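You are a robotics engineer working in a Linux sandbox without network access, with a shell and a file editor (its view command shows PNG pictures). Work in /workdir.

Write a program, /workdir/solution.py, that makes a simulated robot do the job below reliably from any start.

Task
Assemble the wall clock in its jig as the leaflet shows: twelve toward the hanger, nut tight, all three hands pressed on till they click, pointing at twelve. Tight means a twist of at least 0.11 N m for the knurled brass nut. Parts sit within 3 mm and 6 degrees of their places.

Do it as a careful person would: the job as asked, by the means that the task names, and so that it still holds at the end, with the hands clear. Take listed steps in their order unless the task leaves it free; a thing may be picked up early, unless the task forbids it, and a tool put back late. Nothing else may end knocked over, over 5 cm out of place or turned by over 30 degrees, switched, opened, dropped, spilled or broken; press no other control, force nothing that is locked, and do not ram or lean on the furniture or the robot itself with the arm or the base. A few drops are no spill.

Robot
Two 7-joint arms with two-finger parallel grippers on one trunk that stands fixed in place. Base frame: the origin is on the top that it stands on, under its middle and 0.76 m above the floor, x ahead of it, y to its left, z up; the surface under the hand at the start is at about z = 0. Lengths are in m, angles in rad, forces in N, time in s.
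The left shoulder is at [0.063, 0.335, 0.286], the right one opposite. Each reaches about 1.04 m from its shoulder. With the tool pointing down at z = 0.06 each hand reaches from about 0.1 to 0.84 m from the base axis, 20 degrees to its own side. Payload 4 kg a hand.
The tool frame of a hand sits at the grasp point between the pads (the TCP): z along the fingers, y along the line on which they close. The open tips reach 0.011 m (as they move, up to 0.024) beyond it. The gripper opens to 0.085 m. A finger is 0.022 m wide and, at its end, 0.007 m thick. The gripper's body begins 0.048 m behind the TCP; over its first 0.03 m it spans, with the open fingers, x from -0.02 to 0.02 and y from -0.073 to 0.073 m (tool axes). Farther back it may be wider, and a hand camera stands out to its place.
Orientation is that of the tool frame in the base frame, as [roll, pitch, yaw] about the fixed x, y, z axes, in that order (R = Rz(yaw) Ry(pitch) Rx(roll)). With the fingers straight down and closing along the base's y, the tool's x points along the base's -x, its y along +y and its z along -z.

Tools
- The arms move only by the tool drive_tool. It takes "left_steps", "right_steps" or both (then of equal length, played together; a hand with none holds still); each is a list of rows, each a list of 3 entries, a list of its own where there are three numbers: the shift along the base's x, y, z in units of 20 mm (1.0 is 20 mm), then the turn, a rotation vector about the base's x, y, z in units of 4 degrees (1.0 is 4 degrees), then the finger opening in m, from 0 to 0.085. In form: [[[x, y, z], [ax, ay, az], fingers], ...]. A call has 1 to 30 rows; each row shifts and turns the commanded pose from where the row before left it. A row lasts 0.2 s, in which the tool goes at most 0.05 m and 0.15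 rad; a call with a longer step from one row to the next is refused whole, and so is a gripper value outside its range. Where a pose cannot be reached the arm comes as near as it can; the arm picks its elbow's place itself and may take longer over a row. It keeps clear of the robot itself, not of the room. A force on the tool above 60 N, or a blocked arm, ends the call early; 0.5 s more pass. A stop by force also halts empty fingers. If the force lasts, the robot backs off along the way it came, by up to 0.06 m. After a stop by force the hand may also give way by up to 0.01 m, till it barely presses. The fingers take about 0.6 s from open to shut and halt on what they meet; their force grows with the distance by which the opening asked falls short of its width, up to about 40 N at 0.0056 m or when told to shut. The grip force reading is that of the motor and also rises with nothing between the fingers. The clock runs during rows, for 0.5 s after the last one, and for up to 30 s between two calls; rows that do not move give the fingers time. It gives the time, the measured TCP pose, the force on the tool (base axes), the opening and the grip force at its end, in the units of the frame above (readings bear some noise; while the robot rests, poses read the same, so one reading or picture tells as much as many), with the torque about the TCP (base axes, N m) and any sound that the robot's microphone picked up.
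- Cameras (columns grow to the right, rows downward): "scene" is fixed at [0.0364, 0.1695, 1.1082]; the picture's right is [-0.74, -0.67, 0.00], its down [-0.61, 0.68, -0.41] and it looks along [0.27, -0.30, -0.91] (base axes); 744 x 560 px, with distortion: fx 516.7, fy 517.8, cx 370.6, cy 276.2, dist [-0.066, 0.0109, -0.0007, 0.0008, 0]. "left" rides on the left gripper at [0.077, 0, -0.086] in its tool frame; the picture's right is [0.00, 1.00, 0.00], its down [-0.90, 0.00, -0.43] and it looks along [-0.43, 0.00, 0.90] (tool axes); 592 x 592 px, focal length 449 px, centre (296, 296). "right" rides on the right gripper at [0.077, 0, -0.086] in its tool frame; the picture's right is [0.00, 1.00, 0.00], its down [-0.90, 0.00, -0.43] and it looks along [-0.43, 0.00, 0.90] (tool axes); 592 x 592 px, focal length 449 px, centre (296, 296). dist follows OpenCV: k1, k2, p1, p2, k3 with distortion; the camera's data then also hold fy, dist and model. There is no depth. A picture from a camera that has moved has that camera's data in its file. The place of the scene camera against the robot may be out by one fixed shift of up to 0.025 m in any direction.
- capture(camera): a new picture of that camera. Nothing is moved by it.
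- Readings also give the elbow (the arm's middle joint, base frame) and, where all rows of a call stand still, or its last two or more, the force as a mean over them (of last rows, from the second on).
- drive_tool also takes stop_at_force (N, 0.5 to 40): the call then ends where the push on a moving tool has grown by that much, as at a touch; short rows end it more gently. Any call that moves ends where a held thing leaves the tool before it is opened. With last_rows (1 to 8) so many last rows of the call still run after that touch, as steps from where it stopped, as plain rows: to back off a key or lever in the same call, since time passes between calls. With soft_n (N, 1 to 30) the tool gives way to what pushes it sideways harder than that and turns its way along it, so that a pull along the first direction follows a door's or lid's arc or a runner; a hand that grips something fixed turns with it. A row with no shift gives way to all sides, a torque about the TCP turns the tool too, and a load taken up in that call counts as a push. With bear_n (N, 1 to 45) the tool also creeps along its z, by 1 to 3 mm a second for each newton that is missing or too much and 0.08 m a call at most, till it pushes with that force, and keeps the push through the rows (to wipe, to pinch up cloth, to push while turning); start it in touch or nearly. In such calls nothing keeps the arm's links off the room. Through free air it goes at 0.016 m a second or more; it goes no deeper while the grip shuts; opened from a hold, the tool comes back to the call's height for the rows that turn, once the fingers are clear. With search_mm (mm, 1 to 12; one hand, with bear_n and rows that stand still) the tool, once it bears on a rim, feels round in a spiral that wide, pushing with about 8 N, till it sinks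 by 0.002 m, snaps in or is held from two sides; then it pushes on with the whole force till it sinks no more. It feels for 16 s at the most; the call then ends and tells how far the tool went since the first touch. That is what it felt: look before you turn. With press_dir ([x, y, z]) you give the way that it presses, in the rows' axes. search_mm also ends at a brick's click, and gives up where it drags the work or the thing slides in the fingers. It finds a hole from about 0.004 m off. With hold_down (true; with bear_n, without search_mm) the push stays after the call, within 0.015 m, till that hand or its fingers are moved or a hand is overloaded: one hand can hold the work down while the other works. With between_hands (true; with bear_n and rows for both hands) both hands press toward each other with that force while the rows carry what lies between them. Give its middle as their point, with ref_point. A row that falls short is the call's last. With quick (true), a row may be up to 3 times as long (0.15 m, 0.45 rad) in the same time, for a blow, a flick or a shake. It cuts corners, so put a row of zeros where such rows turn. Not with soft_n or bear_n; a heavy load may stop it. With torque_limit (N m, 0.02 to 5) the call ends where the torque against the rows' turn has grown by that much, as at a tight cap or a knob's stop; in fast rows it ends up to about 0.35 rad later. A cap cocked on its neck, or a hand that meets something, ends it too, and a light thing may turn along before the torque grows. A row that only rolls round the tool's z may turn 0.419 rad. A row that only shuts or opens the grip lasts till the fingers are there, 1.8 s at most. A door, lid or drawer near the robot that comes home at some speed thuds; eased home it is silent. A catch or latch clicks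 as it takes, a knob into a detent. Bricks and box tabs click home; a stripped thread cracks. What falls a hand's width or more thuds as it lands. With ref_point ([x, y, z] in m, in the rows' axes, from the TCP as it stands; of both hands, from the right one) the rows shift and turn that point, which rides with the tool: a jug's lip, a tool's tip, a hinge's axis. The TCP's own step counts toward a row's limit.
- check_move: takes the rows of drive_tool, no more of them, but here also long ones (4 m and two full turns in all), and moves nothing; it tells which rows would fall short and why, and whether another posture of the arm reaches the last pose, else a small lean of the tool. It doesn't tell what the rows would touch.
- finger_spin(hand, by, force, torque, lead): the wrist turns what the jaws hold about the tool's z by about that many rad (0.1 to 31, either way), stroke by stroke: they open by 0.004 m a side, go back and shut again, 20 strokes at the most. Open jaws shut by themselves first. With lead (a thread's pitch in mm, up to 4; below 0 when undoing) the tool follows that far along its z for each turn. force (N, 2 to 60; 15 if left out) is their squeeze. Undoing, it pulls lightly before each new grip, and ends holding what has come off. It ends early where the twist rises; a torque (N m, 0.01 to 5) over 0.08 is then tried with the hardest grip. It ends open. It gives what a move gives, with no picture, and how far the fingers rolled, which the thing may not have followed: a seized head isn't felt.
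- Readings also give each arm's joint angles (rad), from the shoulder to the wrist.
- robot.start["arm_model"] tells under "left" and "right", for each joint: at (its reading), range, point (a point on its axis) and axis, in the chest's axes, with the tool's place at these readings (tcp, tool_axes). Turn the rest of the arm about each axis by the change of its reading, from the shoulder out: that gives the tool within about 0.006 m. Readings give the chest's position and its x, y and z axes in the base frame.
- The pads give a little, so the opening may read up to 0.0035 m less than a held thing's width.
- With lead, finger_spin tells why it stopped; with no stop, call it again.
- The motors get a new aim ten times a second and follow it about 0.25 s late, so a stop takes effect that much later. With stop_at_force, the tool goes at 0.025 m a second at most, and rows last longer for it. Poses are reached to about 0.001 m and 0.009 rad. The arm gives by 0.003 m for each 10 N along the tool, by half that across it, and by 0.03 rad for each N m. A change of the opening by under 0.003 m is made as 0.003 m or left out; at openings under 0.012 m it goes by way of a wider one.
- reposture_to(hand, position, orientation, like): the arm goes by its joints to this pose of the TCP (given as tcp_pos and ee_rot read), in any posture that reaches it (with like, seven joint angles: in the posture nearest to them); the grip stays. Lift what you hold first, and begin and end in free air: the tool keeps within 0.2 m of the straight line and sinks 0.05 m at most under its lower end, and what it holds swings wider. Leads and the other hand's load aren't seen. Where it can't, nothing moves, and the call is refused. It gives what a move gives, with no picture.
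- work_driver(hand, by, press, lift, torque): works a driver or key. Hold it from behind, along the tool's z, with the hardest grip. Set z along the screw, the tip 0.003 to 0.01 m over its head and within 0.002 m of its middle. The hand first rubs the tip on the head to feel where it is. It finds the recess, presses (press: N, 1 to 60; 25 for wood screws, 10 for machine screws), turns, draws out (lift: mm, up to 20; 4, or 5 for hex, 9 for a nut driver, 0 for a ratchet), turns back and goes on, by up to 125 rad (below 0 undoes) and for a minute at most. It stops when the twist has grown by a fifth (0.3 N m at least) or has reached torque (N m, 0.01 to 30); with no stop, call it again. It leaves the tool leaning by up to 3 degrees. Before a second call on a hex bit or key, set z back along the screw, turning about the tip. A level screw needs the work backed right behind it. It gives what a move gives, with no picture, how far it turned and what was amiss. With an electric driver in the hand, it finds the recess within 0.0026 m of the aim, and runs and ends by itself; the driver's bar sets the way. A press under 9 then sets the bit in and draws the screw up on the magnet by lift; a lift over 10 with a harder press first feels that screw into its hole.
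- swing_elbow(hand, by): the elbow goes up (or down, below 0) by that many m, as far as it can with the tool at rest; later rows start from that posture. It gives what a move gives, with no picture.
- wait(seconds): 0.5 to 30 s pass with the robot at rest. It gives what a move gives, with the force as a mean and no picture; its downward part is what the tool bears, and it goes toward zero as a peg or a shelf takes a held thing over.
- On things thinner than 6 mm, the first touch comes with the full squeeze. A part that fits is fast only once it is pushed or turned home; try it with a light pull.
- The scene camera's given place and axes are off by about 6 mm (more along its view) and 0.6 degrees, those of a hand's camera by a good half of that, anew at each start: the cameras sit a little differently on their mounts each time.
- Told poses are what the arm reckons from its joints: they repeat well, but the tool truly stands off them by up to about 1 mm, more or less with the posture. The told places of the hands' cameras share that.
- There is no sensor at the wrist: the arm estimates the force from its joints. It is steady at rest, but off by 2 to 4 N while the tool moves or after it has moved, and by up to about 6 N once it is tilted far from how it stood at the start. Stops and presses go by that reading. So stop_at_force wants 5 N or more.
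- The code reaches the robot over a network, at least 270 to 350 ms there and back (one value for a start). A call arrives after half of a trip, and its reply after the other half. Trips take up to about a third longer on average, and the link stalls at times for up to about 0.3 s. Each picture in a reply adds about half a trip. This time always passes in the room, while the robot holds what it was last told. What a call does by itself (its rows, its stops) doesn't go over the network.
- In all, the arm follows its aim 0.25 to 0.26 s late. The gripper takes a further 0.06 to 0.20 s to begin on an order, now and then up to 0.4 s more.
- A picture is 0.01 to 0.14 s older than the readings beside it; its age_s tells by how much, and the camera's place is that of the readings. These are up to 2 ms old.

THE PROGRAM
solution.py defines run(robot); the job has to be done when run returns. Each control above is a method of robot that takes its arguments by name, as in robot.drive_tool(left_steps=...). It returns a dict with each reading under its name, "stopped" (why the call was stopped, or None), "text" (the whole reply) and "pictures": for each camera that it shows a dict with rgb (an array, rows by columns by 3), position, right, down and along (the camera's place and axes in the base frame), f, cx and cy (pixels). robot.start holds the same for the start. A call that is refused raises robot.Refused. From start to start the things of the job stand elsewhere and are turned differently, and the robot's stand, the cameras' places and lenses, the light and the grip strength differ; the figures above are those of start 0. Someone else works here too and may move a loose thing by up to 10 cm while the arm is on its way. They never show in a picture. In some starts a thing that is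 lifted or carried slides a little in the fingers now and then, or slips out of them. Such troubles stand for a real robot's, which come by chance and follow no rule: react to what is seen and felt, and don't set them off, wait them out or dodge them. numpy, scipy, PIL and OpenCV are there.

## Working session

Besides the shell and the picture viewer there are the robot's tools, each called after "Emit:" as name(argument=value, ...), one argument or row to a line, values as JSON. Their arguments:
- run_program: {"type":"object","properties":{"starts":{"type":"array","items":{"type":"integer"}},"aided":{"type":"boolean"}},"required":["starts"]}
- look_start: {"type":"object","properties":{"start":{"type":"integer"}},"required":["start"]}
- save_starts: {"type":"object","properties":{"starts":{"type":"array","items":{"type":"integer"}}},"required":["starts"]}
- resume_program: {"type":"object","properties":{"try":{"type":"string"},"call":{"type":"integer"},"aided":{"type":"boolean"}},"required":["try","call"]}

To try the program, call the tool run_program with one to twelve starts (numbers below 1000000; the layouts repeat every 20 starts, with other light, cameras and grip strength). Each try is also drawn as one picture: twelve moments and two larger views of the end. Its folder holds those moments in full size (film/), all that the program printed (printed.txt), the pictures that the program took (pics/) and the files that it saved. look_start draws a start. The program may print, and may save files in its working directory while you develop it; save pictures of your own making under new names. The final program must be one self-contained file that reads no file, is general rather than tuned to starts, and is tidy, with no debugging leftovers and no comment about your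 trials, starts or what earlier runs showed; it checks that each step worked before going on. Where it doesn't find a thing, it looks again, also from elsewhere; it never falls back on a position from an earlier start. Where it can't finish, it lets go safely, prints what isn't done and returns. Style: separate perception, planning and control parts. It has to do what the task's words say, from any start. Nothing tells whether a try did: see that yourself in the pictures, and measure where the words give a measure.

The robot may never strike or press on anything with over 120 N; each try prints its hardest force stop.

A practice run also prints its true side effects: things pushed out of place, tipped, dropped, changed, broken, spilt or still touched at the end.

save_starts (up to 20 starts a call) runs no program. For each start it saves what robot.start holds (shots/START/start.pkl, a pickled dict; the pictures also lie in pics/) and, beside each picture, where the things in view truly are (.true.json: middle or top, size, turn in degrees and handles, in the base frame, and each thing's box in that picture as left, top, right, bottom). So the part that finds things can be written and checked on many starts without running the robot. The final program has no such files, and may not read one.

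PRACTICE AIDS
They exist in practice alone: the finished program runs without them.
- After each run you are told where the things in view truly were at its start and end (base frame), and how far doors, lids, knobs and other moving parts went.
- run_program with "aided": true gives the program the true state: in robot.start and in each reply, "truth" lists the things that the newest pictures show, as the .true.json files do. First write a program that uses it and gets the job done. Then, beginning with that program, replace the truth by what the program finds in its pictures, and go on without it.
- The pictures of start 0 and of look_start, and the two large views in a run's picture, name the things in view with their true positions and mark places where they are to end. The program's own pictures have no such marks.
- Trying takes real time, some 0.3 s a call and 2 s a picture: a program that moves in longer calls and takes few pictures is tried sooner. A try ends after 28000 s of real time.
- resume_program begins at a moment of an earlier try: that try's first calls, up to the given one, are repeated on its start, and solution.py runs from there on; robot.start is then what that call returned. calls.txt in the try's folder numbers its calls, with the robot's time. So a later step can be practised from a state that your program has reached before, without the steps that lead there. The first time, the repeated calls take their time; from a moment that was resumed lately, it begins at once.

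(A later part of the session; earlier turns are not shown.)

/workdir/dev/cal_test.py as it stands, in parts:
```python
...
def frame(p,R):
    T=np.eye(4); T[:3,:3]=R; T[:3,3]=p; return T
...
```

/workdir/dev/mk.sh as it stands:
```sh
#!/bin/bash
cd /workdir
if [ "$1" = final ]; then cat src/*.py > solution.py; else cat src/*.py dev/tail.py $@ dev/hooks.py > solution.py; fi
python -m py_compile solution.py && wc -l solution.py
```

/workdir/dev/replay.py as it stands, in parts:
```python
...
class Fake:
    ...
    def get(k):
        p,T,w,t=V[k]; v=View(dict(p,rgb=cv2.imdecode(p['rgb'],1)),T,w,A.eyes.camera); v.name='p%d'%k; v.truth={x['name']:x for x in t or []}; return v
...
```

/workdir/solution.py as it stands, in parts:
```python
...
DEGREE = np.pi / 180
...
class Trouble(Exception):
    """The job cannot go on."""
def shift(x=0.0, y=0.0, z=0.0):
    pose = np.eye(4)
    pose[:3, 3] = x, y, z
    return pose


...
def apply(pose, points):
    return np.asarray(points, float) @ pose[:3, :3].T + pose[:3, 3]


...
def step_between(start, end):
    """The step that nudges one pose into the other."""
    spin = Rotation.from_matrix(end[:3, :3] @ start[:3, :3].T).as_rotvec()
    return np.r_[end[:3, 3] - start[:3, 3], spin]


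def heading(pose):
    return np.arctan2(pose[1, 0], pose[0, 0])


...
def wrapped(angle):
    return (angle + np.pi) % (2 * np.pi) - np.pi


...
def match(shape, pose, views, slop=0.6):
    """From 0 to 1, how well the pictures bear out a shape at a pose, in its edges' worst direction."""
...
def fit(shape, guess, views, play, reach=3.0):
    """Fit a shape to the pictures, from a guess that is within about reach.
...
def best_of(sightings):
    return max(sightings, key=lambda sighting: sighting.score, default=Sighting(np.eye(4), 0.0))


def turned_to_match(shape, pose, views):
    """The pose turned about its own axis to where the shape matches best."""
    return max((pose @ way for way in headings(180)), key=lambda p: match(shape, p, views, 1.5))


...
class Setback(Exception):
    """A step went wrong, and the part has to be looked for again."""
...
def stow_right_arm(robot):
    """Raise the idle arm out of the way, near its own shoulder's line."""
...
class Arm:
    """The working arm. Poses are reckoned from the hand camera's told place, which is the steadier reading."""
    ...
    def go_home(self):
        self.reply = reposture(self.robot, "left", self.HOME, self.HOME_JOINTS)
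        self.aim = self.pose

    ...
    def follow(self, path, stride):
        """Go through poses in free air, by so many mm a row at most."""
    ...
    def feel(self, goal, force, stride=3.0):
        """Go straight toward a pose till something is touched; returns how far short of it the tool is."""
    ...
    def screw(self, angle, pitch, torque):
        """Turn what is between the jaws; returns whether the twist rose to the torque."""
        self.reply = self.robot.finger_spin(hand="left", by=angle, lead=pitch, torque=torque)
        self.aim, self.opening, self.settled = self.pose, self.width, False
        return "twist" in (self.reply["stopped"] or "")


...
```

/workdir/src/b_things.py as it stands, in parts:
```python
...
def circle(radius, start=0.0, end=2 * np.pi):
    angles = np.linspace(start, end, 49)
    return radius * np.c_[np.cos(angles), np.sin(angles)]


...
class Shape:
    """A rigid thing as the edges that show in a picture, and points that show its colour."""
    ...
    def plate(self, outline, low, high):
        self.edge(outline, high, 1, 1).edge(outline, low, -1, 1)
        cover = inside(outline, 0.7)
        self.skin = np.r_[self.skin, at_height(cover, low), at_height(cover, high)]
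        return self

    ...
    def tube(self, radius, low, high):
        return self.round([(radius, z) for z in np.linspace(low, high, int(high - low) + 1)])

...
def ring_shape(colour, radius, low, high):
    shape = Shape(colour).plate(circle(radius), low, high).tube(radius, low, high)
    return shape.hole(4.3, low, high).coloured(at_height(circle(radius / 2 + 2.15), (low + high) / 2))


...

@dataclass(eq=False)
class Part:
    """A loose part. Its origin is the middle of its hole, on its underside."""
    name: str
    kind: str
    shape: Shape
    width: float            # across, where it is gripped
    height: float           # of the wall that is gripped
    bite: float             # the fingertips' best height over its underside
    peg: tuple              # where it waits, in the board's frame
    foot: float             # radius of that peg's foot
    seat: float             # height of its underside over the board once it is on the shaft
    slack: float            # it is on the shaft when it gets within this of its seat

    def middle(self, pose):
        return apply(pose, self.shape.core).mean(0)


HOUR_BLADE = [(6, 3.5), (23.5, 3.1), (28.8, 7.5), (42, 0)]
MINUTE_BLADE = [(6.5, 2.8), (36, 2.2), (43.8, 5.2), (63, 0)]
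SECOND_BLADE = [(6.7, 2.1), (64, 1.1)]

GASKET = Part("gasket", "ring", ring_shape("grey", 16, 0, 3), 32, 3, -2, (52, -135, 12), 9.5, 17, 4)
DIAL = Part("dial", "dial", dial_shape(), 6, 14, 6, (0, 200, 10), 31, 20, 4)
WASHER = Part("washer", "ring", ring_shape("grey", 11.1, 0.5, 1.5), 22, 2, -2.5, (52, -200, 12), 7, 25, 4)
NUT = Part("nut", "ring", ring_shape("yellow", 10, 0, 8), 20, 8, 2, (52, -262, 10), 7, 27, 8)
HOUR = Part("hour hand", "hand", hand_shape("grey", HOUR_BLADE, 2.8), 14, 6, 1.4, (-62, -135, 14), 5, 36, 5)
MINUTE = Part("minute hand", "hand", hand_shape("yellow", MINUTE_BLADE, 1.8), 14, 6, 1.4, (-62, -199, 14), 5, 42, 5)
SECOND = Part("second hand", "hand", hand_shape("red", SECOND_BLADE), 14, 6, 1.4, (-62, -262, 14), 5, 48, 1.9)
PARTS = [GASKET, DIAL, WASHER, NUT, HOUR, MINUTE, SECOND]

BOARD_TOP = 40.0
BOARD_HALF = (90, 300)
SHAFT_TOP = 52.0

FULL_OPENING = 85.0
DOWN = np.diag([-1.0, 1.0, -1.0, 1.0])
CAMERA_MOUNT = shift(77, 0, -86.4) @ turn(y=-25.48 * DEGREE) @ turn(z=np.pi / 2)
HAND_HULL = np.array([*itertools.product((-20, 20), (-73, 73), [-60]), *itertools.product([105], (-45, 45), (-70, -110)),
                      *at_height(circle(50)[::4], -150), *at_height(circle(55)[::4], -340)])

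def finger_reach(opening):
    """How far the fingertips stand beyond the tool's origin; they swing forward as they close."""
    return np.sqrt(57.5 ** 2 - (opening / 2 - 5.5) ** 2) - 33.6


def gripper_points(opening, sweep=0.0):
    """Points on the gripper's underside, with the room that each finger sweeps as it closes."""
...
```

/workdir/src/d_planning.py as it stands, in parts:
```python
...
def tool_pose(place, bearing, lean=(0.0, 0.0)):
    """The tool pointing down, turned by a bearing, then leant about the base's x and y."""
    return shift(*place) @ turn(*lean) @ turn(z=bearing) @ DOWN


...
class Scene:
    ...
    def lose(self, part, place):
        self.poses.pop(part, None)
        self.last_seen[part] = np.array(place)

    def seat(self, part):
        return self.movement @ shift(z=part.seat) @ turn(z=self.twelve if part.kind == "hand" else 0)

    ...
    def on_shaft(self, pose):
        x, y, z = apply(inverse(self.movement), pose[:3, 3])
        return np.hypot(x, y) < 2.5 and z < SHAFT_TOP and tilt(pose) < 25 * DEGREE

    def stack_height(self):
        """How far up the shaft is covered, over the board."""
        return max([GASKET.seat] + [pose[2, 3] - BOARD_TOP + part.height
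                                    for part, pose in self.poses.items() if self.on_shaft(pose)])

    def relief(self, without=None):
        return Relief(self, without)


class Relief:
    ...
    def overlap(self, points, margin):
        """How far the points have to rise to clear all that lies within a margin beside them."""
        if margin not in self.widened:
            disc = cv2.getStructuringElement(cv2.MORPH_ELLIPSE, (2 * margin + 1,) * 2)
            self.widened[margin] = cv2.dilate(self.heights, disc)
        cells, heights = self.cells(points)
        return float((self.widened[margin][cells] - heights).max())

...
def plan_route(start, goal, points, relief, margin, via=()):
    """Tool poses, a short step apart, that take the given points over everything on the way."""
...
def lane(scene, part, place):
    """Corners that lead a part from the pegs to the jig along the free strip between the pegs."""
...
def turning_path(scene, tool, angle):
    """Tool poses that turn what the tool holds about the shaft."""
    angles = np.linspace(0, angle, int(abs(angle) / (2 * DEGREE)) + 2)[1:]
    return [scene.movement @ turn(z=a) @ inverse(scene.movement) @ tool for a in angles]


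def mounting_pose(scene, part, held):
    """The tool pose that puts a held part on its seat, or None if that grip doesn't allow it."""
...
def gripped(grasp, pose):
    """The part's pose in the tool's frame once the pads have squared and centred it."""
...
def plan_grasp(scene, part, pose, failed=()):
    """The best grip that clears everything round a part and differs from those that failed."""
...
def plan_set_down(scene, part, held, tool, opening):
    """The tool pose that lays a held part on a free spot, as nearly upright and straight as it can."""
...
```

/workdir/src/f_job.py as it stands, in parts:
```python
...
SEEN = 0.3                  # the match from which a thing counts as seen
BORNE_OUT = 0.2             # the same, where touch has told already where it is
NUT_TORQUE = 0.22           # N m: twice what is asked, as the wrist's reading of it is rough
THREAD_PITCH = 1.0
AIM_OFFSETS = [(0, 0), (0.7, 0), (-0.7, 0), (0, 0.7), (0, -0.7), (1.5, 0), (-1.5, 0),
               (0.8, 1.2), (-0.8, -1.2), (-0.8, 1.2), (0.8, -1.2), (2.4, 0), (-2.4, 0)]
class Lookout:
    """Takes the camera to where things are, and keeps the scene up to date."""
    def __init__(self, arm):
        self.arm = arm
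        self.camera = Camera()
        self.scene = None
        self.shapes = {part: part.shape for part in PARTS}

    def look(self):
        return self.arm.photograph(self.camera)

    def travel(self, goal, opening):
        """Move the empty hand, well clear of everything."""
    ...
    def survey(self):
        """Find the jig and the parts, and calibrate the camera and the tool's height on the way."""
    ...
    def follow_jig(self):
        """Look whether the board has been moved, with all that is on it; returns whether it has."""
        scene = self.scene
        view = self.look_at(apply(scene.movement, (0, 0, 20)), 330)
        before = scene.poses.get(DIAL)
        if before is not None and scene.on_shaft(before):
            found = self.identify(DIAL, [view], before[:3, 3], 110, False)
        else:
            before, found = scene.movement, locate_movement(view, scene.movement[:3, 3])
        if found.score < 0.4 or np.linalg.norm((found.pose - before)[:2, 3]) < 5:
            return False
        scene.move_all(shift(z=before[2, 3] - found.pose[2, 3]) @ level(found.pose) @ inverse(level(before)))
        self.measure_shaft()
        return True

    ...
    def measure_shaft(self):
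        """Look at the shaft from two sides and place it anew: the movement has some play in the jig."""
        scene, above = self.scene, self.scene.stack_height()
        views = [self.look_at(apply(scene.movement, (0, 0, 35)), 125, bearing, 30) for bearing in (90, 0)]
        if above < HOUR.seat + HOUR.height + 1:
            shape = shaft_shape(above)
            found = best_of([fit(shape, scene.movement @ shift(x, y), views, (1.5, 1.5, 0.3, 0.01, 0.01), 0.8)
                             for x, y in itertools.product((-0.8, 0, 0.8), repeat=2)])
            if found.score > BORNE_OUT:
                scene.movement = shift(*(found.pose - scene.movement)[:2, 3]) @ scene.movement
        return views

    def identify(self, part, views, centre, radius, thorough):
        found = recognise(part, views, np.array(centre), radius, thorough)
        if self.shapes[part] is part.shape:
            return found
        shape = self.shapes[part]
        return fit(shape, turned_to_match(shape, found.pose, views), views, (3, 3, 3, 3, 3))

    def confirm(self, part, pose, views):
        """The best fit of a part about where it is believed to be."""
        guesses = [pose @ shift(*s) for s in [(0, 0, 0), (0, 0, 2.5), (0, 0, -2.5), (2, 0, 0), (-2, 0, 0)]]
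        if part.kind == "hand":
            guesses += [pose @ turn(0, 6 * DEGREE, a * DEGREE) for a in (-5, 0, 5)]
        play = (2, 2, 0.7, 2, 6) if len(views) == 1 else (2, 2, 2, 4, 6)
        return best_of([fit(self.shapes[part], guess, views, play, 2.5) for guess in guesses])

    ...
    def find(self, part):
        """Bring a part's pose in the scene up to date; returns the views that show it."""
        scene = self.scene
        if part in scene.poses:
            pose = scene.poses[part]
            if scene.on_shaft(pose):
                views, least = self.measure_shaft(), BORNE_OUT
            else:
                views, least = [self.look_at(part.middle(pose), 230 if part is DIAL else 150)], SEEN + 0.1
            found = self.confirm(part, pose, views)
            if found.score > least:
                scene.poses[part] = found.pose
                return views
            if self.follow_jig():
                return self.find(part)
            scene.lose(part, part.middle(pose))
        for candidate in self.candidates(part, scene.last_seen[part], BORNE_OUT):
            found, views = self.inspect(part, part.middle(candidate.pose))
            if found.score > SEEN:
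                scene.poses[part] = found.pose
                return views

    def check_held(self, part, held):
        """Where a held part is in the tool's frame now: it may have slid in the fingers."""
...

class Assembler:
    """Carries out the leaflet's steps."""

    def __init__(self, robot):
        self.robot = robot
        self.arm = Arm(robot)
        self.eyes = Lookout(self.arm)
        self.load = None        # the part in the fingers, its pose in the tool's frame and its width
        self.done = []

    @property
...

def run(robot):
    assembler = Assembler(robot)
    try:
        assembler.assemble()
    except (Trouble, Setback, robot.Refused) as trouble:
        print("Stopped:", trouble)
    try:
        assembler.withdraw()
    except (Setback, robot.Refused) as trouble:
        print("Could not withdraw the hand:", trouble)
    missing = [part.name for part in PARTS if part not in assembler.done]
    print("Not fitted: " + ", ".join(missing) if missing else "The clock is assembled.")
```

```bash
cd /workdir && python - <<'E'
def sub(s,a,b):
    assert s.count(a)==1,(s.count(a),a); return s.replace(a,b)
p='src/b_things.py'; s=open(p).read()
s=sub(s,'9.5, 17, 4)','9.5, 17, 6)'); s=sub(s,'31, 20, 4)','31, 20, 6)'); s=sub(s,'7, 25, 4)','7, 25, 6)')
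s=sub(s,'''    shape = Shape(colour).plate(circle(radius), low, high).tube(radius, low, high)
''','''    shape = Shape(colour).plate(circle(radius), low, high).tube(radius, low, high)
    shape.skin[shape.skin[:, 2] == low, 2] = 0
''')
open(p,'w').write(s)
p='src/d_planning.py'; s=open(p).read()
s=sub(s,'''    def stack_height(self):''','''    def mounted(self, part):
        return part in self.poses and self.on_shaft(self.poses[part])

    def rise(self, part):
        """How far a part is above its seat."""
        return (self.poses[part] - self.seat(part))[2, 3]

    def twist(self, part):
        """How far a part is turned from twelve."""
        return 0.0 if part.kind == "ring" else wrapped(heading(self.poses[part]) - heading(self.seat(part)))

    def stack_height(self):''')
s=sub(s,'''        return max([GASKET.seat] + [pose[2, 3] - BOARD_TOP + part.height
                                    for part, pose in self.poses.items() if self.on_shaft(pose)])
''','''        return max([GASKET.seat] + [part.seat + self.rise(part) + (5 if part is DIAL else part.height)
                                    for part in PARTS if self.mounted(part)])
''')
open(p,'w').write(s)
p='src/f_job.py'; s=open(p).read()
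s=sub(s,'''        before = scene.poses.get(DIAL)
        if before is not None and scene.on_shaft(before):
''','''        if scene.mounted(DIAL):
            before = scene.poses[DIAL]
''')
s=sub(s,'''                scene.movement = shift(*(found.pose - scene.movement)[:2, 3]) @ scene.movement
        return views
''','''                scene.movement = shift(*(found.pose - scene.movement)[:2, 3]) @ scene.movement
        if scene.mounted(DIAL):
            dial, shape = scene.poses[DIAL], self.shapes[DIAL]
            found = fit(shape, dial, views, (1, 1, 1, 2, 3))
            if found.score < SEEN + 0.1:
                found = best_of([found, fit(shape, turned_to_match(shape, dial, views), views, (1, 1, 1, 2, 3))])
            if found.score > SEEN:
                scene.poses[DIAL] = found.pose
        return views
''')
s=sub(s,"            if scene.on_shaft(pose):\n                views, least","            if scene.mounted(part):\n                views, least")
s=sub(s,"AIM_OFFSETS = [(0, 0), (0.7, 0)","AIM_OFFSETS = [(0, 0), (0, 0), (0.7, 0)")
a=s.index('class Assembler'); b=s.index('def run(robot)')
s=s[:a]+'''@dataclass
class Load:
    """What is in the fingers."""
    part: Part
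    held: np.ndarray        # its pose in the tool's frame
    width: float

    def points(self):
        """Points on it and on the gripper, in the tool's frame."""
        skin = self.part.shape.skin[::11 if self.part is DIAL else 3]
        return np.r_[gripper_points(self.width), apply(self.held, skin)]


class Assembler:
    """Carries out the leaflet's steps."""

    def __init__(self, robot):
        self.robot = robot
        self.arm = Arm(robot)
        self.eyes = Lookout(self.arm)
        self.load = None
        self.failed_grasps = []
        self.fastened = set()   # the nut once it is tight, and the hands that have clicked
        self.done = []

    @property
    def scene(self):
        return self.eyes.scene

    def assemble(self):
        stow_right_arm(self.robot)
        self.arm.go_home()
        self.eyes.survey()
        for part in PARTS:
            self.fit_part(part)
            self.done.append(part)
            self.scene.twelve = self.scene.twist(DIAL) / 2 if NUT in self.done else 0.0

    def fit_part(self, part):
        """Look where the part is and take the next step from there, till it is seen to be fitted."""
        upset = False
        for _ in range(20):
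            try:
                if upset:
                    self.recover()
                upset = False
                self.eyes.find(part)
                step = self.next_step(part)
                if step is None:
                    return
                step(part)
            except Setback as setback:
                print(f"{part.name}: {setback}; trying again")
                upset = True
        raise Trouble(f"the {part.name} could not be fitted")

    def next_step(self, part):
        scene, fastened = self.scene, part in self.fastened
        needs_fastening = part is NUT or part.kind == "hand"
        if not scene.mounted(part) or scene.rise(part) > (part.slack if needs_fastening else 2.5):
            return self.bring
        if abs(scene.twist(DIAL if part is NUT else part)) > (4.5 if fastened else 2.5) * DEGREE:
            return self.straighten_dial if part is NUT else self.straighten
        if needs_fastening and (not fastened or scene.rise(part) > 1.5):
            return self.tighten_nut if part is NUT else self.press_hand
        return None

    # ---- Handling

    def holding(self):
        return self.load is not None and self.arm.width > max(self.load.width - 2.5, 1.0)

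    def require_hold(self):
        if not self.holding():
            raise Setback("it left the fingers")

    def take_hold(self, part):
        """Close the fingers on a part, after a last look from just over it."""
        arm, scene = self.arm, self.scene
        pose = scene.poses[part]
        grasp = plan_grasp(scene, part, pose, self.failed_grasps)
        if grasp is None:
            raise Trouble(f"the {part.name} lies where the fingers can't get at it")
        self.eyes.travel(grasp.tool @ shift(z=-part.height - 14), grasp.opening)
        if not self.eyes.still_there(part):
            raise Setback("it is no longer where it was")
        self.failed_grasps.append(grasp.tool)
        grasp.tool = shift(*apply(scene.poses[part], grasp.site) - apply(pose, grasp.site)) @ grasp.tool
        arm.follow([grasp.tool @ shift(z=-part.height - 7)], 8)
        if arm.feel(grasp.tool, 5) > grasp.spare + 1:
            raise Setback("the fingers met something")
        grasp.tool = arm.pose
        arm.grip(part.width - 4 if part is GASKET and not grasp.by_faces else 0)
        if not max(grasp.width - 3.5, 0.6) < arm.width < grasp.width + 3.5:
            raise Setback("the fingers missed it")
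        self.load = Load(part, gripped(grasp, scene.poses.pop(part)), arm.width)

    def lift(self):
        """Draw the held part slowly up off whatever it sits on."""
        rise = self.scene.relief().overlap(apply(self.arm.aim, self.load.points()), 2)
        self.arm.follow([shift(z=max(rise, 0) + 3) @ self.arm.aim], 5)
        self.require_hold()

    def carry(self, goal, via=()):
        self.arm.follow(plan_route(self.arm.aim, goal, self.load.points(), self.scene.relief(), 7, via), 12)
        self.require_hold()

    def review_hold(self):
        """Look at the part in the fingers; returns whether it has slid there."""
        before = self.load.held
        self.load.held = self.eyes.check_held(self.load.part, before)
        return np.linalg.norm((self.load.held - before)[:3, 3]) > 1.2

    def bring(self, part):
        """Take a part to the shaft or, where the grip is unfit for that, to the board for a better one."""
        self.fastened.discard(part)
        self.take_hold(part)
        self.lift()
        self.failed_grasps.clear()
        self.review_hold()
        if self.thread_on():
            self.release()
        else:
            self.set_down()
            self.eyes.measure_shaft()

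    def thread_on(self):
        """Take the held part down over the shaft, feeling round for it; returns whether it went on."""
        arm, scene, load = self.arm, self.scene, self.load
        hover = shift(z=SHAFT_TOP + 6 - load.part.seat)
        goal = mounting_pose(scene, load.part, load.held)
        if goal is None:
            return False
        self.carry(hover @ goal, lane(scene, load.part, arm.aim[:3, 3]))
        misses = 0
        for _ in range(len(AIM_OFFSETS) + 4):
            if self.review_hold():
                misses = 0
            goal = mounting_pose(scene, load.part, load.held)
            if goal is None or misses == len(AIM_OFFSETS):
                break
            goal = shift(*AIM_OFFSETS[misses]) @ goal
            if np.linalg.norm(step_between(arm.aim, hover @ goal)) > 0.3:
                arm.follow([shift(z=-1.5) @ hover @ goal], 5)
            short = arm.feel(shift(z=0.6) @ goal, 5)
            self.require_hold()
            if short + 0.6 < load.part.slack:
                return True
            arm.follow([hover @ goal], 6)
            self.require_hold()
            misses += 1
        return False

    def set_down(self):
        load = self.load
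        goal = plan_set_down(self.scene, load.part, load.held, self.arm.aim, load.width + 8)
        self.carry(shift(z=12) @ goal)
        self.arm.feel(shift(z=0.5) @ goal, 5)
        self.release()

    def release(self):
        load, self.load = self.load, None
        self.scene.poses[load.part] = self.arm.pose @ load.held
        self.arm.grip(max(load.width + 9, 15))
        self.back_off()

    def back_off(self):
        self.arm.follow([self.arm.aim @ shift(z=-22)], 10)

    def recover(self):
        """After a setback, get the fingers empty and clear."""
        if self.holding():
            self.lift()
            self.set_down()
            return
        if self.load is None:
            self.arm.grip(max(self.arm.width + 6, self.arm.opening))
        else:
            self.scene.lose(self.load.part, self.load.part.middle(self.arm.pose @ self.load.held))
            self.load = None
        self.back_off()

    # ---- Work on the shaft

    def straighten(self, part):
        """Turn the dial or a hand on the shaft till it points at twelve."""
        angle = -self.scene.twist(part)
        if abs(angle) > 20 * DEGREE and part not in self.fastened and self.scene.stack_height() < part.seat + 9:
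            return self.bring(part)
        self.take_hold(part)
        self.arm.follow(turning_path(self.scene, self.arm.aim, np.clip(angle, -20 * DEGREE, 20 * DEGREE)), 3)
        self.release()

    def straighten_dial(self, nut):
        """Turn the dial under the nut, which is eased first if it is tight."""
        if nut in self.fastened:
            self.fastened.discard(nut)
            self.turn_nut(-np.pi, 1)
            self.eyes.find(DIAL)
        self.straighten(DIAL)

    def turn_nut(self, angle, calls):
        """Turn the nut by an angle so many times, or till it resists twice in a row; returns whether it did."""
        arm, scene = self.arm, self.scene
        rise = max(scene.rise(NUT) - 0.5, 0)
        grip = tool_pose(apply(scene.seat(NUT), (0, 0, rise + NUT.bite + finger_reach(NUT.width))), 160 * DEGREE)
        self.eyes.travel(shift(z=22) @ grip, NUT.width + 12)
        if arm.feel(grip, 5) > 2.5:
            raise Setback("the fingers met something")
        tight = False
        for _ in range(calls):
            pitch = np.sign(angle) * THREAD_PITCH
            tight = arm.screw(angle, pitch, NUT_TORQUE) and arm.screw(np.sign(angle), pitch, NUT_TORQUE)
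            if tight:
                break
        scene.poses[NUT] = shift(z=0 if tight else rise + arm.pose[2, 3] - grip[2, 3]) @ scene.seat(NUT)
        arm.grip(NUT.width + 12)
        self.back_off()
        return tight

    def tighten_nut(self, nut):
        """Screw the nut down. If it jammed on the way it is undone first; if it doesn't bite it is put on anew."""
        if nut in self.fastened:
            self.fastened.discard(nut)
            self.turn_nut(-4 * np.pi, 1)
        elif self.turn_nut(4 * np.pi, 4):
            self.fastened.add(nut)
        else:
            self.eyes.find(nut)
            if self.scene.rise(nut) > 4.5:
                self.bring(nut)

    def press_hand(self, part):
        """Press on the hub with the fingertips, either side of the shaft, till the hand clicks."""
        arm, scene = self.arm, self.scene
        top = part.shape.skin[:, 2].max() + (2 if part is SECOND else 0)
        home = tool_pose(apply(scene.seat(part), (0, 0, top + finger_reach(8))), heading(scene.movement))
        self.eyes.travel(shift(z=SHAFT_TOP + 12 - part.seat) @ home, 20)
        arm.grip(0 if part is SECOND else 8)
        arm.feel(home, 5)
        for force in (24, 34):
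            if arm.clicks == self.clicks_counted:
                arm.feel(shift(z=-force * 0.6) @ home, force, 1.0)
        if arm.clicks > self.clicks_counted:
            self.fastened.add(part)
        self.clicks_counted = arm.clicks
        self.back_off()

    def withdraw(self):
        """Leave the hand empty, open and well above the work."""
        if self.scene is not None:
            if self.holding():
                self.recover()
            self.eyes.travel(tool_pose(apply(self.scene.board, (0, 0, 220)), 0), FULL_OPENING)


'''+s[b:]
s=sub(s,"        self.done = []\n","        self.clicks_counted = 0\n        self.done = []\n")
s=sub(s,"        self.fastened.discard(part)\n        self.take_hold(part)\n","        self.fastened.discard(part)\n        self.clicks_counted = self.arm.clicks\n        self.take_hold(part)\n")
# the lookout keeps the views that showed the part last
s=sub(s,'''        """Bring a part's pose in the scene up to date; returns the views that show it."""''','''        """Bring a part's pose in the scene up to date."""''')
s=sub(s,'''            if found.score > least:
                scene.poses[part] = found.pose
                return views
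''','''            if found.score > least:
                scene.poses[part], self.views = found.pose, views
                return
''')
s=sub(s,'''                return self.find(part)
''','''                self.find(part)
                return
''')
s=sub(s,'''                scene.poses[part] = found.pose
                return views

''','''                scene.poses[part], self.views = found.pose, views
                return

    def still_there(self, part):
        """Refine the pose of the part just found with one more view; returns whether that bears it out."""
        pose, view = self.scene.poses[part], self.look()
        found = self.confirm(part, pose, [*self.views, view])
        least = 0.1 if self.scene.mounted(part) else BORNE_OUT
        if np.linalg.norm((found.pose - pose)[:3, 3]) > 3 or match(self.shapes[part], found.pose, [view]) < least:
            self.scene.lose(part, part.middle(pose))
            return False
        self.scene.poses[part] = found.pose
        return True

''')
s=sub(s,"        self.shapes = {part: part.shape for part in PARTS}\n","        self.shapes = {part: part.shape for part in PARTS}\n        self.views = []         # those in which a part was last found\n")
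open(p,'w').write(s)
E
dev/mk.sh; python dev/replay.py; python -m pyflakes solution.py 2>/dev/null | head
```

```text
1614 solution.py
```

Emit:
run_program(
  starts=[100,102,103,104],
  aided=true,
)

```text
start 100: the program ran to its end; ended at 515 s after 172 calls; force stops 0; side effects: none; picture: runs/019_start100/film.png
truly, at the start (base frame, m): rubber gasket middle [0.357, -0.055, 0.054], turned -90.0 degrees; berry clock dial middle [0.305, 0.28, 0.057], turned -55.0 degrees; steel washer middle [0.357, -0.12, 0.053], turned -90.0 degrees; knurled brass nut middle [0.357, -0.182, 0.054], turned -90.0 degrees; hour hand middle [0.261, -0.055, 0.057], turned -90.0 degrees; minute hand middle [0.271, -0.119, 0.057], turned -90.0 degrees; second hand middle [0.272, -0.182, 0.058], turned -90.0 degrees; leaflet middle [0.63, -0.165, 0.373], turned -90.0 degrees; drying box plug middle [0.42, -0.498, 0.16], turned -180.0 degrees; drying box knob middle [0.494, -0.304, 0.08], turned to -35.0 degrees (shut -35.0, open 35.0); drying box door middle [0.501, -0.126, 0.127], turned to 0.0 degrees (shut 0.0, open 110.0); clock movement middle [0.318, 0.08, 0.066], turned -90.0 degrees; press screw middle [0.72, 0.27, 0.203], turned to 0.0 degrees (shut 0.0, open 1620.0); clock work board middle [0.305, 0.08, 0.03], turned -90.0 degrees; drying box cord middle [0.472, -0.44, 0.031]; press ram middle [0.72, 0.25, 0.101], slid to 0.0 (shut 0.0, open 0.036)
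truly, at the end (base frame, m): berry clock dial middle [0.305, 0.079, 0.067], turned -94.0 degrees; steel washer middle [0.305, 0.079, 0.066], turned -96.0 degrees; knurled brass nut middle [0.305, 0.08, 0.071], turned 71.0 degrees; minute hand middle [0.271, -0.119, 0.057], turned -90.0 degrees; second hand middle [0.272, -0.182, 0.058], turned -90.0 degrees; clock movement middle [0.318, 0.08, 0.066], turned -90.0 degrees; clock work board middle [0.305, 0.08, 0.03], turned -90.0 degrees; drying box door middle [0.501, -0.126, 0.127], turned to 0.0 degrees (shut 0.0, open 110.0); leaflet middle [0.63, -0.165, 0.373], turned -90.0 degrees
truly, parts that move: drying box knob turns from -35 (shut) to 35 (open) degrees: -35 at the start, -35 to -35 on the way, -35 at the end; drying box door turns from 0 (shut) to 110 (open) degrees: 0 at the start, 0 to 0 on the way, 0 at the end; press screw turns from 0 (shut) to 1620 (open) degrees: 0 at the start, 0 to 0 on the way, 0 at the end; press ram slides from 0 (shut) to 36 (open) mm: 0 at the start, 0 to 0 on the way, 0 at the end; press plate slides from 0 (shut) to 14 (open) mm: -0 at the start, -0 to -0 on the way, -0 at the end
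 0.2622] 0.0853 
nut: the arm fell short; trying again
[493 c155 p38]   !! drive_tool None ['left hand out of reach, approached as far as the arm can: row 2 (row 2: joint 6, 7 at its end (1 is at the shoulder); short by 0.008 m and 0.0 rad)'] [0.3045, 0.0995, 0.2688] 0.0853 
nut: the arm fell short; trying again
[495 c157 p38]   !! drive_tool None ['left hand out of reach, approached as far as the arm can: row 2 (row 2: joint 6, 7 at its end (1 is at the shoulder); short by 0.008 m and 0.0 rad)'] [0.3042, 0.1012, 0.2759] 0.0853 
nut: the arm fell short; trying again
[498 c159 p38]   !! drive_tool None ['left hand out of reach, approached as far as the arm can: row 2 (row 2: joint 6, 7 at its end (1 is at the shoulder); short by 0.008 m and 0.0 rad)'] [0.3039, 0.1028, 0.2824] 0.0853 
nut: the arm fell short; trying again
[500 c161 p38]   !! drive_tool None ['left hand out of reach, approached as far as the arm can: row 2 (row 2: joint 6, 7 at its end (1 is at the shoulder); short by 0.008 m and 0.0 rad)'] [0.3036, 0.1049, 0.2892] 0.0853 
nut: the arm fell short; trying again
[503 c163 p38]   !! drive_tool None ['left hand out of reach, approached as far as the arm can: row 2 (row 2: joint 6, 7 at its end (1 is at the shoulder); short by 0.008 m and 0.0 rad)'] [0.304, 0.1066, 0.2956] 0.0853 
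nut: the arm fell short; trying again
[505 c165 p38]   !! drive_tool None ['left hand out of reach, approached as far as the arm can: row 2 (row 2: joint 6, 7 at its end (1 is at the shoulder); short by 0.008 m and 0.0 rad)'] [0.3029, 0.1078, 0.3024] 0.0853 
nut: the arm fell short; trying again
[508 c167 p38]   !! drive_tool None ['left hand out of reach, approached as far as the arm can: row 2 (row 2: joint 6, 7 at its end (1 is at the shoulder); short by 0.008 m and 0.0 rad)'] [0.3033, 0.1094, 0.3089] 0.0853 
nut: the arm fell short; trying again
[510 c169 p38]   !! drive_tool None ['left hand out of reach, approached as far as the arm can: row 2 (row 2: joint 6, 7 at its end (1 is at the shoulder); short by 0.008 m and 0.0 rad)'] [0.3033, 0.1113, 0.315] 0.0853 
nut: the arm fell short; trying again
[513 c171 p38]   !! drive_tool None ['left hand out of reach, approached as far as the arm can: row 2 (row 2: joint 6, 7 at its end (1 is at the shoulder); short by 0.008 m and 0.0 rad)'] [0.3026, 0.1133, 0.3215] 0.0853 
nut: the arm fell short; trying again
Stopped: the nut could not be fitted
Not fitted: nut, hour hand, minute hand, second hand
[515 c172 p38] end cpu 40

start 102: the program ran to its end; ended at 1015 s after 226 calls; force stops 0; side effects: none; picture: runs/019_start102/film.png
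truly, at the start (base frame, m): rubber gasket middle [0.307, -0.005, 0.054], turned -90.0 degrees; berry clock dial middle [0.255, 0.33, 0.057], turned -55.0 degrees; steel washer middle [0.307, -0.07, 0.053], turned -90.0 degrees; knurled brass nut middle [0.307, -0.132, 0.054], turned -90.0 degrees; hour hand middle [0.21, -0.005, 0.057], turned -90.0 degrees; minute hand middle [0.221, -0.069, 0.057], turned -90.0 degrees; second hand middle [0.221, -0.132, 0.058], turned -90.0 degrees; leaflet middle [0.58, -0.115, 0.373], turned -90.0 degrees; drying box door middle [0.451, -0.076, 0.127], turned to 0.0 degrees (shut 0.0, open 110.0); drying box knob middle [0.444, -0.254, 0.08], turned to -35.0 degrees (shut -35.0, open 35.0); drying box plug middle [0.37, -0.448, 0.16], turned 180.0 degrees; clock movement middle [0.268, 0.13, 0.066], turned -90.0 degrees; press screw middle [0.67, 0.319, 0.203], turned to 0.0 degrees (shut 0.0, open 1620.0); clock work board middle [0.255, 0.13, 0.03], turned -90.0 degrees; press ram middle [0.67, 0.3, 0.101], slid to 0.0 (shut 0.0, open 0.036); drying box cord middle [0.421, -0.39, 0.031]
truly, at the end (base frame, m): berry clock dial middle [0.255, 0.13, 0.067], turned -101.0 degrees; steel washer middle [0.255, 0.13, 0.066], turned -105.0 degrees; knurled brass nut middle [0.255, 0.13, 0.071], turned -122.0 degrees; hour hand middle [0.21, -0.005, 0.057], turned -90.0 degrees; minute hand middle [0.221, -0.069, 0.057], turned -90.0 degrees; second hand middle [0.221, -0.132, 0.058], turned -90.0 degrees; clock movement middle [0.268, 0.13, 0.066], turned -91.0 degrees; clock work board middle [0.255, 0.13, 0.03], turned -90.0 degrees; leaflet middle [0.58, -0.115, 0.373], turned -90.0 degrees; drying box door middle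 [0.451, -0.076, 0.127], turned to 0.0 degrees (shut 0.0, open 110.0)
truly, parts that move: drying box door turns from 0 (shut) to 110 (open) degrees: 0 at the start, 0 to 0 on the way, 0 at the end; drying box knob turns from -35 (shut) to 35 (open) degrees: -35 at the start, -35 to -35 on the way, -35 at the end; press screw turns from 0 (shut) to 1620 (open) degrees: 0 at the start, 0 to 0 on the way, 0 at the end; press ram slides from 0 (shut) to 36 (open) mm: 0 at the start, 0 to 0 on the way, 0 at the end; press plate slides from 0 (shut) to 14 (open) mm: -0 at the start, -0 to -0 on the way, -0 at the end; kitchen scale tare button slides from 0 (shut) to 2 (open) mm: -0 at the start, -0 to -0 on the way, -0 at the end
0.2428, 0.1319, 0.2411] 0.0851 
nut: the arm fell short; trying again
[998 c212 p55]   !! drive_tool None ['left hand out of reach, approached as far as the arm can: row 2 (row 2: joint 6, 7 at its end (1 is at the shoulder); short by 0.008 m and 0.0 rad)'] [0.2411, 0.1316, 0.2478] 0.0851 
nut: the arm fell short; trying again
[1000 c214 p55]   !! drive_tool None ['left hand out of reach, approached as far as the arm can: row 2 (row 2: joint 6, 7 at its end (1 is at the shoulder); short by 0.008 m and 0.0 rad)'] [0.2397, 0.1316, 0.2549] 0.0851 
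nut: the arm fell short; trying again
[1003 c216 p55]   !! drive_tool None ['left hand out of reach, approached as far as the arm can: row 2 (row 2: joint 6, 7 at its end (1 is at the shoulder); short by 0.008 m and 0.0 rad)'] [0.2376, 0.1321, 0.2614] 0.0851 
nut: the arm fell short; trying again
[1005 c218 p55]   !! drive_tool None ['left hand out of reach, approached as far as the arm can: row 2 (row 2: joint 6, 7 at its end (1 is at the shoulder); short by 0.008 m and 0.0 rad)'] [0.2361, 0.1318, 0.2684] 0.0851 
nut: the arm fell short; trying again
[1007 c220 p55]   !! drive_tool None ['left hand out of reach, approached as far as the arm can: row 2 (row 2: joint 6, 7 at its end (1 is at the shoulder); short by 0.008 m and 0.0 rad)'] [0.2347, 0.1329, 0.2748] 0.0851 
nut: the arm fell short; trying again
[1010 c222 p55]   !! drive_tool None ['left hand out of reach, approached as far as the arm can: row 2 (row 2: joint 6, 7 at its end (1 is at the shoulder); short by 0.008 m and 0.0 rad)'] [0.2332, 0.1323, 0.281] 0.0851 
nut: the arm fell short; trying again
[1012 c224 p55]   !! drive_tool None ['left hand out of reach, approached as far as the arm can: row 2 (row 2: joint 6, 7 at its end (1 is at the shoulder); short by 0.008 m and 0.0 rad)'] [0.2309, 0.1325, 0.2878] 0.0851 
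nut: the arm fell short; trying again
Stopped: the nut could not be fitted
[1014 c225 p55]   !! drive_tool None ['left hand out of reach, approached as far as the arm can: row 1 (row 1: joint 6, 7 at its end (1 is at the shoulder); short by 0.002 m and 0.105 rad)'] [0.2307, 0.1334, 0.2875] 0.0851 
[1015 c226 p55]   !! drive_tool None ['left hand out of reach, approached as far as the arm can: row 1 (row 1: joint 6, 7 at its end (1 is at the shoulder); short by 0.002 m and 0.105 rad)'] [0.2297, 0.133, 0.2875] 0.0851 
Could not withdraw the hand: the arm fell short
Not fitted: nut, hour hand, minute hand, second hand
[1015 c226 p55] end cpu 59

start 103: the program ran to its end; ended at 7201 s after 1378 calls; force stops 0; side effects: none; picture: runs/019_start103/film.png
truly, at the start (base frame, m): rubber gasket middle [0.307, -0.055, 0.054], turned -90.0 degrees; berry clock dial middle [0.255, 0.28, 0.057], turned -55.0 degrees; steel washer middle [0.307, -0.12, 0.053], turned -90.0 degrees; knurled brass nut middle [0.307, -0.182, 0.054], turned -90.0 degrees; hour hand middle [0.211, -0.055, 0.057], turned -90.0 degrees; minute hand middle [0.221, -0.119, 0.057], turned -90.0 degrees; second hand middle [0.222, -0.182, 0.058], turned -90.0 degrees; leaflet middle [0.58, -0.165, 0.373], turned -90.0 degrees; drying box plug middle [0.37, -0.498, 0.16], turned -180.0 degrees; drying box door middle [0.451, -0.126, 0.127], turned to 0.0 degrees (shut 0.0, open 110.0); drying box knob middle [0.444, -0.304, 0.08], turned to -35.0 degrees (shut -35.0, open 35.0); drying box cord middle [0.422, -0.44, 0.031]; press screw middle [0.67, 0.27, 0.203], turned to 0.0 degrees (shut 0.0, open 1620.0); clock movement middle [0.268, 0.08, 0.066], turned -90.0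 degrees; press ram middle [0.67, 0.25, 0.101], slid to 0.0 (shut 0.0, open 0.036); clock work board middle [0.255, 0.08, 0.03], turned -90.0 degrees
truly, at the end (base frame, m): berry clock dial middle [0.256, 0.084, 0.072], turned -92.0 degrees; minute hand middle [0.221, -0.118, 0.057], turned -90.0 degrees; second hand middle [0.222, -0.182, 0.058], turned -90.0 degrees; clock work board middle [0.255, 0.08, 0.03], turned -90.0 degrees; leaflet middle [0.58, -0.165, 0.373], turned -90.0 degrees; drying box door middle [0.451, -0.126, 0.127], turned to 0.0 degrees (shut 0.0, open 110.0)
truly, parts that move: drying box door turns from 0 (shut) to 110 (open) degrees: 0 at the start, 0 to 0 on the way, 0 at the end; drying box knob turns from -35 (shut) to 35 (open) degrees: -35 at the start, -35 to -35 on the way, -35 at the end; press screw turns from 0 (shut) to 1620 (open) degrees: 0 at the start, 0 to 0 on the way, 0 at the end; press ram slides from 0 (shut) to 36 (open) mm: 0 at the start, 0 to 0 on the way, 0 at the end; press plate slides from 0 (shut) to 14 (open) mm: -0 at the start, -0 to -0 on the way, -0 at the end
drive_tool None ['left hand out of reach, approached as far as the arm can: row 20 (row 20: joint 3, 7 at its end (1 is at the shoulder); short by 0.019 m and 0.0 rad)'] [0.3682, 0.2819, 0.2225] 0.0852 
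hour hand: the arm fell short; trying again
[6463 c1245 p567]  inspect hour hand [261.3  98.4  67.3] t[-35. -50.] h-11.6 0.15  TRUE [254.5  87.3] z80 h-1 t12
[6495 c1251 p570]  inspect hour hand [261.4  98.4  68. ] t[-35. -50.] h-11.7 0.14  TRUE [254.5  87.3] z80 h-1 t12
[6539 c1259 p574]  inspect hour hand [254.5  87.4  81.4] t[ 1. 11.] h-1.0 0.28  TRUE [254.5  87.3] z80 h-1 t12
[6574 c1265 p577]  inspect hour hand [258.3 142.7  58.7] t[-178.  165.] h-4.0 0.10  TRUE [254.5  87.3] z80 h-1 t12
[6647 c1279 p584]  inspect hour hand [258.9 142.1  61. ] t[-152.  178.] h12.8 0.10  TRUE [254.5  87.3] z80 h-1 t12
[6684 c1285 p587]  inspect hour hand [258.6 141.9  55.5] t[-26.   4.] h-8.7 0.10  TRUE [254.5  87.3] z80 h-1 t12
[6785 c1300 p594]   !! drive_tool None ['left hand out of reach, approached as far as the arm can: row 20 (row 20: joint 3, 7 at its end (1 is at the shoulder); short by 0.019 m and 0.017 rad)'] [0.3667, 0.2814, 0.221] 0.0852 
hour hand: the arm fell short; trying again
[6811 c1310 p598]  inspect hour hand [254.7  87.3  81.7] t[ 1. 11.] h-1.1 0.28  TRUE [254.5  87.3] z80 h-1 t12
[6846 c1316 p601]  inspect hour hand [258.1  88.4  74. ] t[-17.   0.] h-1.5 0.15  TRUE [254.5  87.3] z80 h-1 t12
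[6885 c1324 p605]  inspect hour hand [254.5  87.4  81.5] t[ 1. 11.] h-1.0 0.29  TRUE [254.5  87.3] z80 h-1 t12
[6921 c1330 p608]  inspect hour hand [258.7 142.1  60.6] t[-152. -180.] h12.8 0.10  TRUE [254.5  87.3] z80 h-1 t12
[6973 c1340 p613]  inspect hour hand [197.9  87.5  69.9] t[-175. -152.] h-87.8 0.13  TRUE [254.5  87.3] z80 h-1 t12
[7028 c1350 p618]  inspect hour hand [255.7 142.3  56.2] t[31. -1.] h-168.0 0.10  TRUE [254.5  87.3] z80 h-1 t12
[7061 c1356 p621]  inspect hour hand [259.  142.   61.8] t[-150.  177.] h3.3 0.10  TRUE [254.5  87.3] z80 h-1 t12
[7175 c1376 p631]  inspect hour hand [ 464.5 -250.9   19.8] t[ 93. -90.] h5.6 0.24  TRUE [254.5  87.3] z80 h-1 t12
[7197 c1377 p631]   !! drive_tool None ['left hand out of reach, approached as far as the arm can: row 22 (row 22: joint 3, 7 at its end (1 is at the shoulder); short by 0.019 m and 0.0 rad)'] [0.3668, 0.2805, 0.2031] 0.0852 
hour hand: the arm fell short; trying again
Stopped: the hour hand could not be fitted
Not fitted: hour hand, minute hand, second hand
[7200 c1378 p631] end cpu 4299

start 104: the program ran to its end; ended at 621 s after 215 calls; force stops 0; side effects: none; picture: runs/019_start104/film.png
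truly, at the start (base frame, m): rubber gasket middle [0.307, -0.005, 0.054], turned -90.0 degrees; berry clock dial middle [0.255, 0.33, 0.057], turned -55.0 degrees; steel washer middle [0.307, -0.07, 0.053], turned -90.0 degrees; knurled brass nut middle [0.307, -0.132, 0.054], turned -90.0 degrees; hour hand middle [0.21, -0.005, 0.057], turned -90.0 degrees; minute hand middle [0.221, -0.069, 0.057], turned -90.0 degrees; second hand middle [0.221, -0.132, 0.058], turned -90.0 degrees; leaflet middle [0.58, -0.115, 0.373], turned -90.0 degrees; drying box door middle [0.451, -0.076, 0.127], turned to 0.0 degrees (shut 0.0, open 110.0); drying box knob middle [0.444, -0.254, 0.08], turned to -35.0 degrees (shut -35.0, open 35.0); drying box plug middle [0.37, -0.448, 0.16], turned 180.0 degrees; drying box cord middle [0.421, -0.39, 0.031]; clock movement middle [0.268, 0.13, 0.066], turned -90.0 degrees; clock work board middle [0.255, 0.13, 0.03], turned -90.0 degrees; press screw middle [0.67, 0.319, 0.203], turned to 0.0 degrees (shut 0.0, open 1620.0)
truly, at the end (base frame, m): berry clock dial middle [0.254, 0.129, 0.067], turned -94.0 degrees; steel washer middle [0.255, 0.129, 0.066], turned -94.0 degrees; knurled brass nut middle [0.255, 0.129, 0.071], turned -114.0 degrees; hour hand middle [0.272, 0.129, 0.079], turned -92.0 degrees; minute hand middle [0.283, 0.128, 0.085], turned -93.0 degrees; second hand middle [0.283, 0.129, 0.092], turned -90.0 degrees; clock work board middle [0.255, 0.13, 0.03], turned -90.0 degrees; leaflet middle [0.58, -0.115, 0.373], turned -90.0 degrees; drying box door middle [0.451, -0.076, 0.127], turned to 0.0 degrees (shut 0.0, open 110.0)
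truly, parts that move: drying box door turns from 0 (shut) to 110 (open) degrees: 0 at the start, 0 to 0 on the way, 0 at the end; drying box knob turns from -35 (shut) to 35 (open) degrees: -35 at the start, -35 to -35 on the way, -35 at the end; press screw turns from 0 (shut) to 1620 (open) degrees: 0 at the start, 0 to 0 on the way, 0 at the end; kitchen scale tare button slides from 0 (shut) to 2 (open) mm: -0 at the start, -0 to -0 on the way, -0 at the end; press plate slides from 0 (shut) to 14 (open) mm: -0 at the start, -0 to -0 on the way, -0 at the end
195 p58]   !! drive_tool None ['head pan, tilt: [0.538, 1.159]'] [0.2621, 0.1287, 0.1236] 0.014 
[579 c196 p59]  held second hand [-6.8 -0.4  0.4] [ 2.1  5.6 -0.5]  TRUE [261.5 129. ] z97 h-2 t3
[582 c197 p59]   !! drive_tool None ['head pan, tilt: [0.538, 1.159]'] [0.2521, 0.1294, 0.123] 0.014 
[583 c198 p59]   !! drive_tool None ['head pan, tilt: [0.538, 1.159]'] [0.2527, 0.1292, 0.1152] 0.014 
[585 c199 p59]   !! drive_tool None ['head pan, tilt: [0.538, 1.159]'] [0.2526, 0.1293, 0.1153] 0.023 
[586 c200 p59]   !! drive_tool None ['head pan, tilt: [0.538, 1.159]'] [0.2514, 0.1291, 0.137] 0.023 
[590 c201 p59]   !! drive_tool None ['head pan, tilt: [0.538, 1.159]'] [0.2536, 0.1313, 0.1171] 0.0846 
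[595 c203 p60]   !! drive_tool None ['head pan, tilt: [0.538, 1.159]'] [0.2594, 0.1308, 0.1088] 0.0846 
[595 c204 p61] shaft 253.97 130.96
[595 c204 p61]  confirm second hand 2 [253.6 130.4  88.3] t[1. 3.] h0.1 0.54  TRUE [254.5 130. ] z87 h0 t3
[598 c205 p61]   !! drive_tool None ['head pan, tilt: [0.538, 1.159]'] [0.2587, 0.1308, 0.1301] 0.0846 
[599 c206 p61]   !! drive_tool None ['head pan, tilt: [0.538, 1.159]'] [0.256, 0.1296, 0.1365] 0.0195 
[601 c207 p61]   !! drive_tool None ['head pan, tilt: [0.538, 1.159]'] [0.256, 0.1296, 0.1364] 0.0 
[603 c208 p61]   !! drive_tool stopped in row 6 (left hand): the force on the tool changed by as much as was asked; the commanded pose now lies on the row's line, as far along as the tool got ['head pan, tilt: [0.538, 1.159]'] [0.2561, 0.1289, 0.1213] 0.0 
[603 c208 p61]   feel 5 short 1.2 F [-0.1, -0.1, 1.5]
[606 c209 p61]   !! drive_tool stopped in row 11 (left hand): the force on the tool changed by as much as was asked; the commanded pose now lies on the row's line, as far along as the tool got ['head pan, tilt: [0.538, 1.159]', 'heard: snap'] [0.2563, 0.1286, 0.1198] 0.0 
[606 c209 p61]   feel 24 short 14.1 F [-0.1, 0.4, 2.3]
[608 c210 p61]   !! drive_tool None ['head pan, tilt: [0.538, 1.159]'] [0.2557, 0.129, 0.1415] 0.0 
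[612 c211 p61]   !! drive_tool None ['head pan, tilt: [0.538, 1.159]'] [0.254, 0.1333, 0.1154] 0.085 
[617 c213 p62]   !! drive_tool None ['head pan, tilt: [0.538, 1.159]'] [0.2586, 0.1303, 0.1079] 0.085 
[617 c214 p63] shaft 253.97 130.96
[617 c214 p63]  confirm second hand 2 [253.9 130.3  87.5] t[0. 3.] h0.1 0.51  TRUE [254.5 129. ] z88 h0 t0
[620 c215 p63]   !! drive_tool None ['head pan, tilt: [0.538, 1.159]'] [0.255, 0.1292, 0.2592] 0.085 
The clock is assembled.
[620 c215 p63] end cpu 57
```

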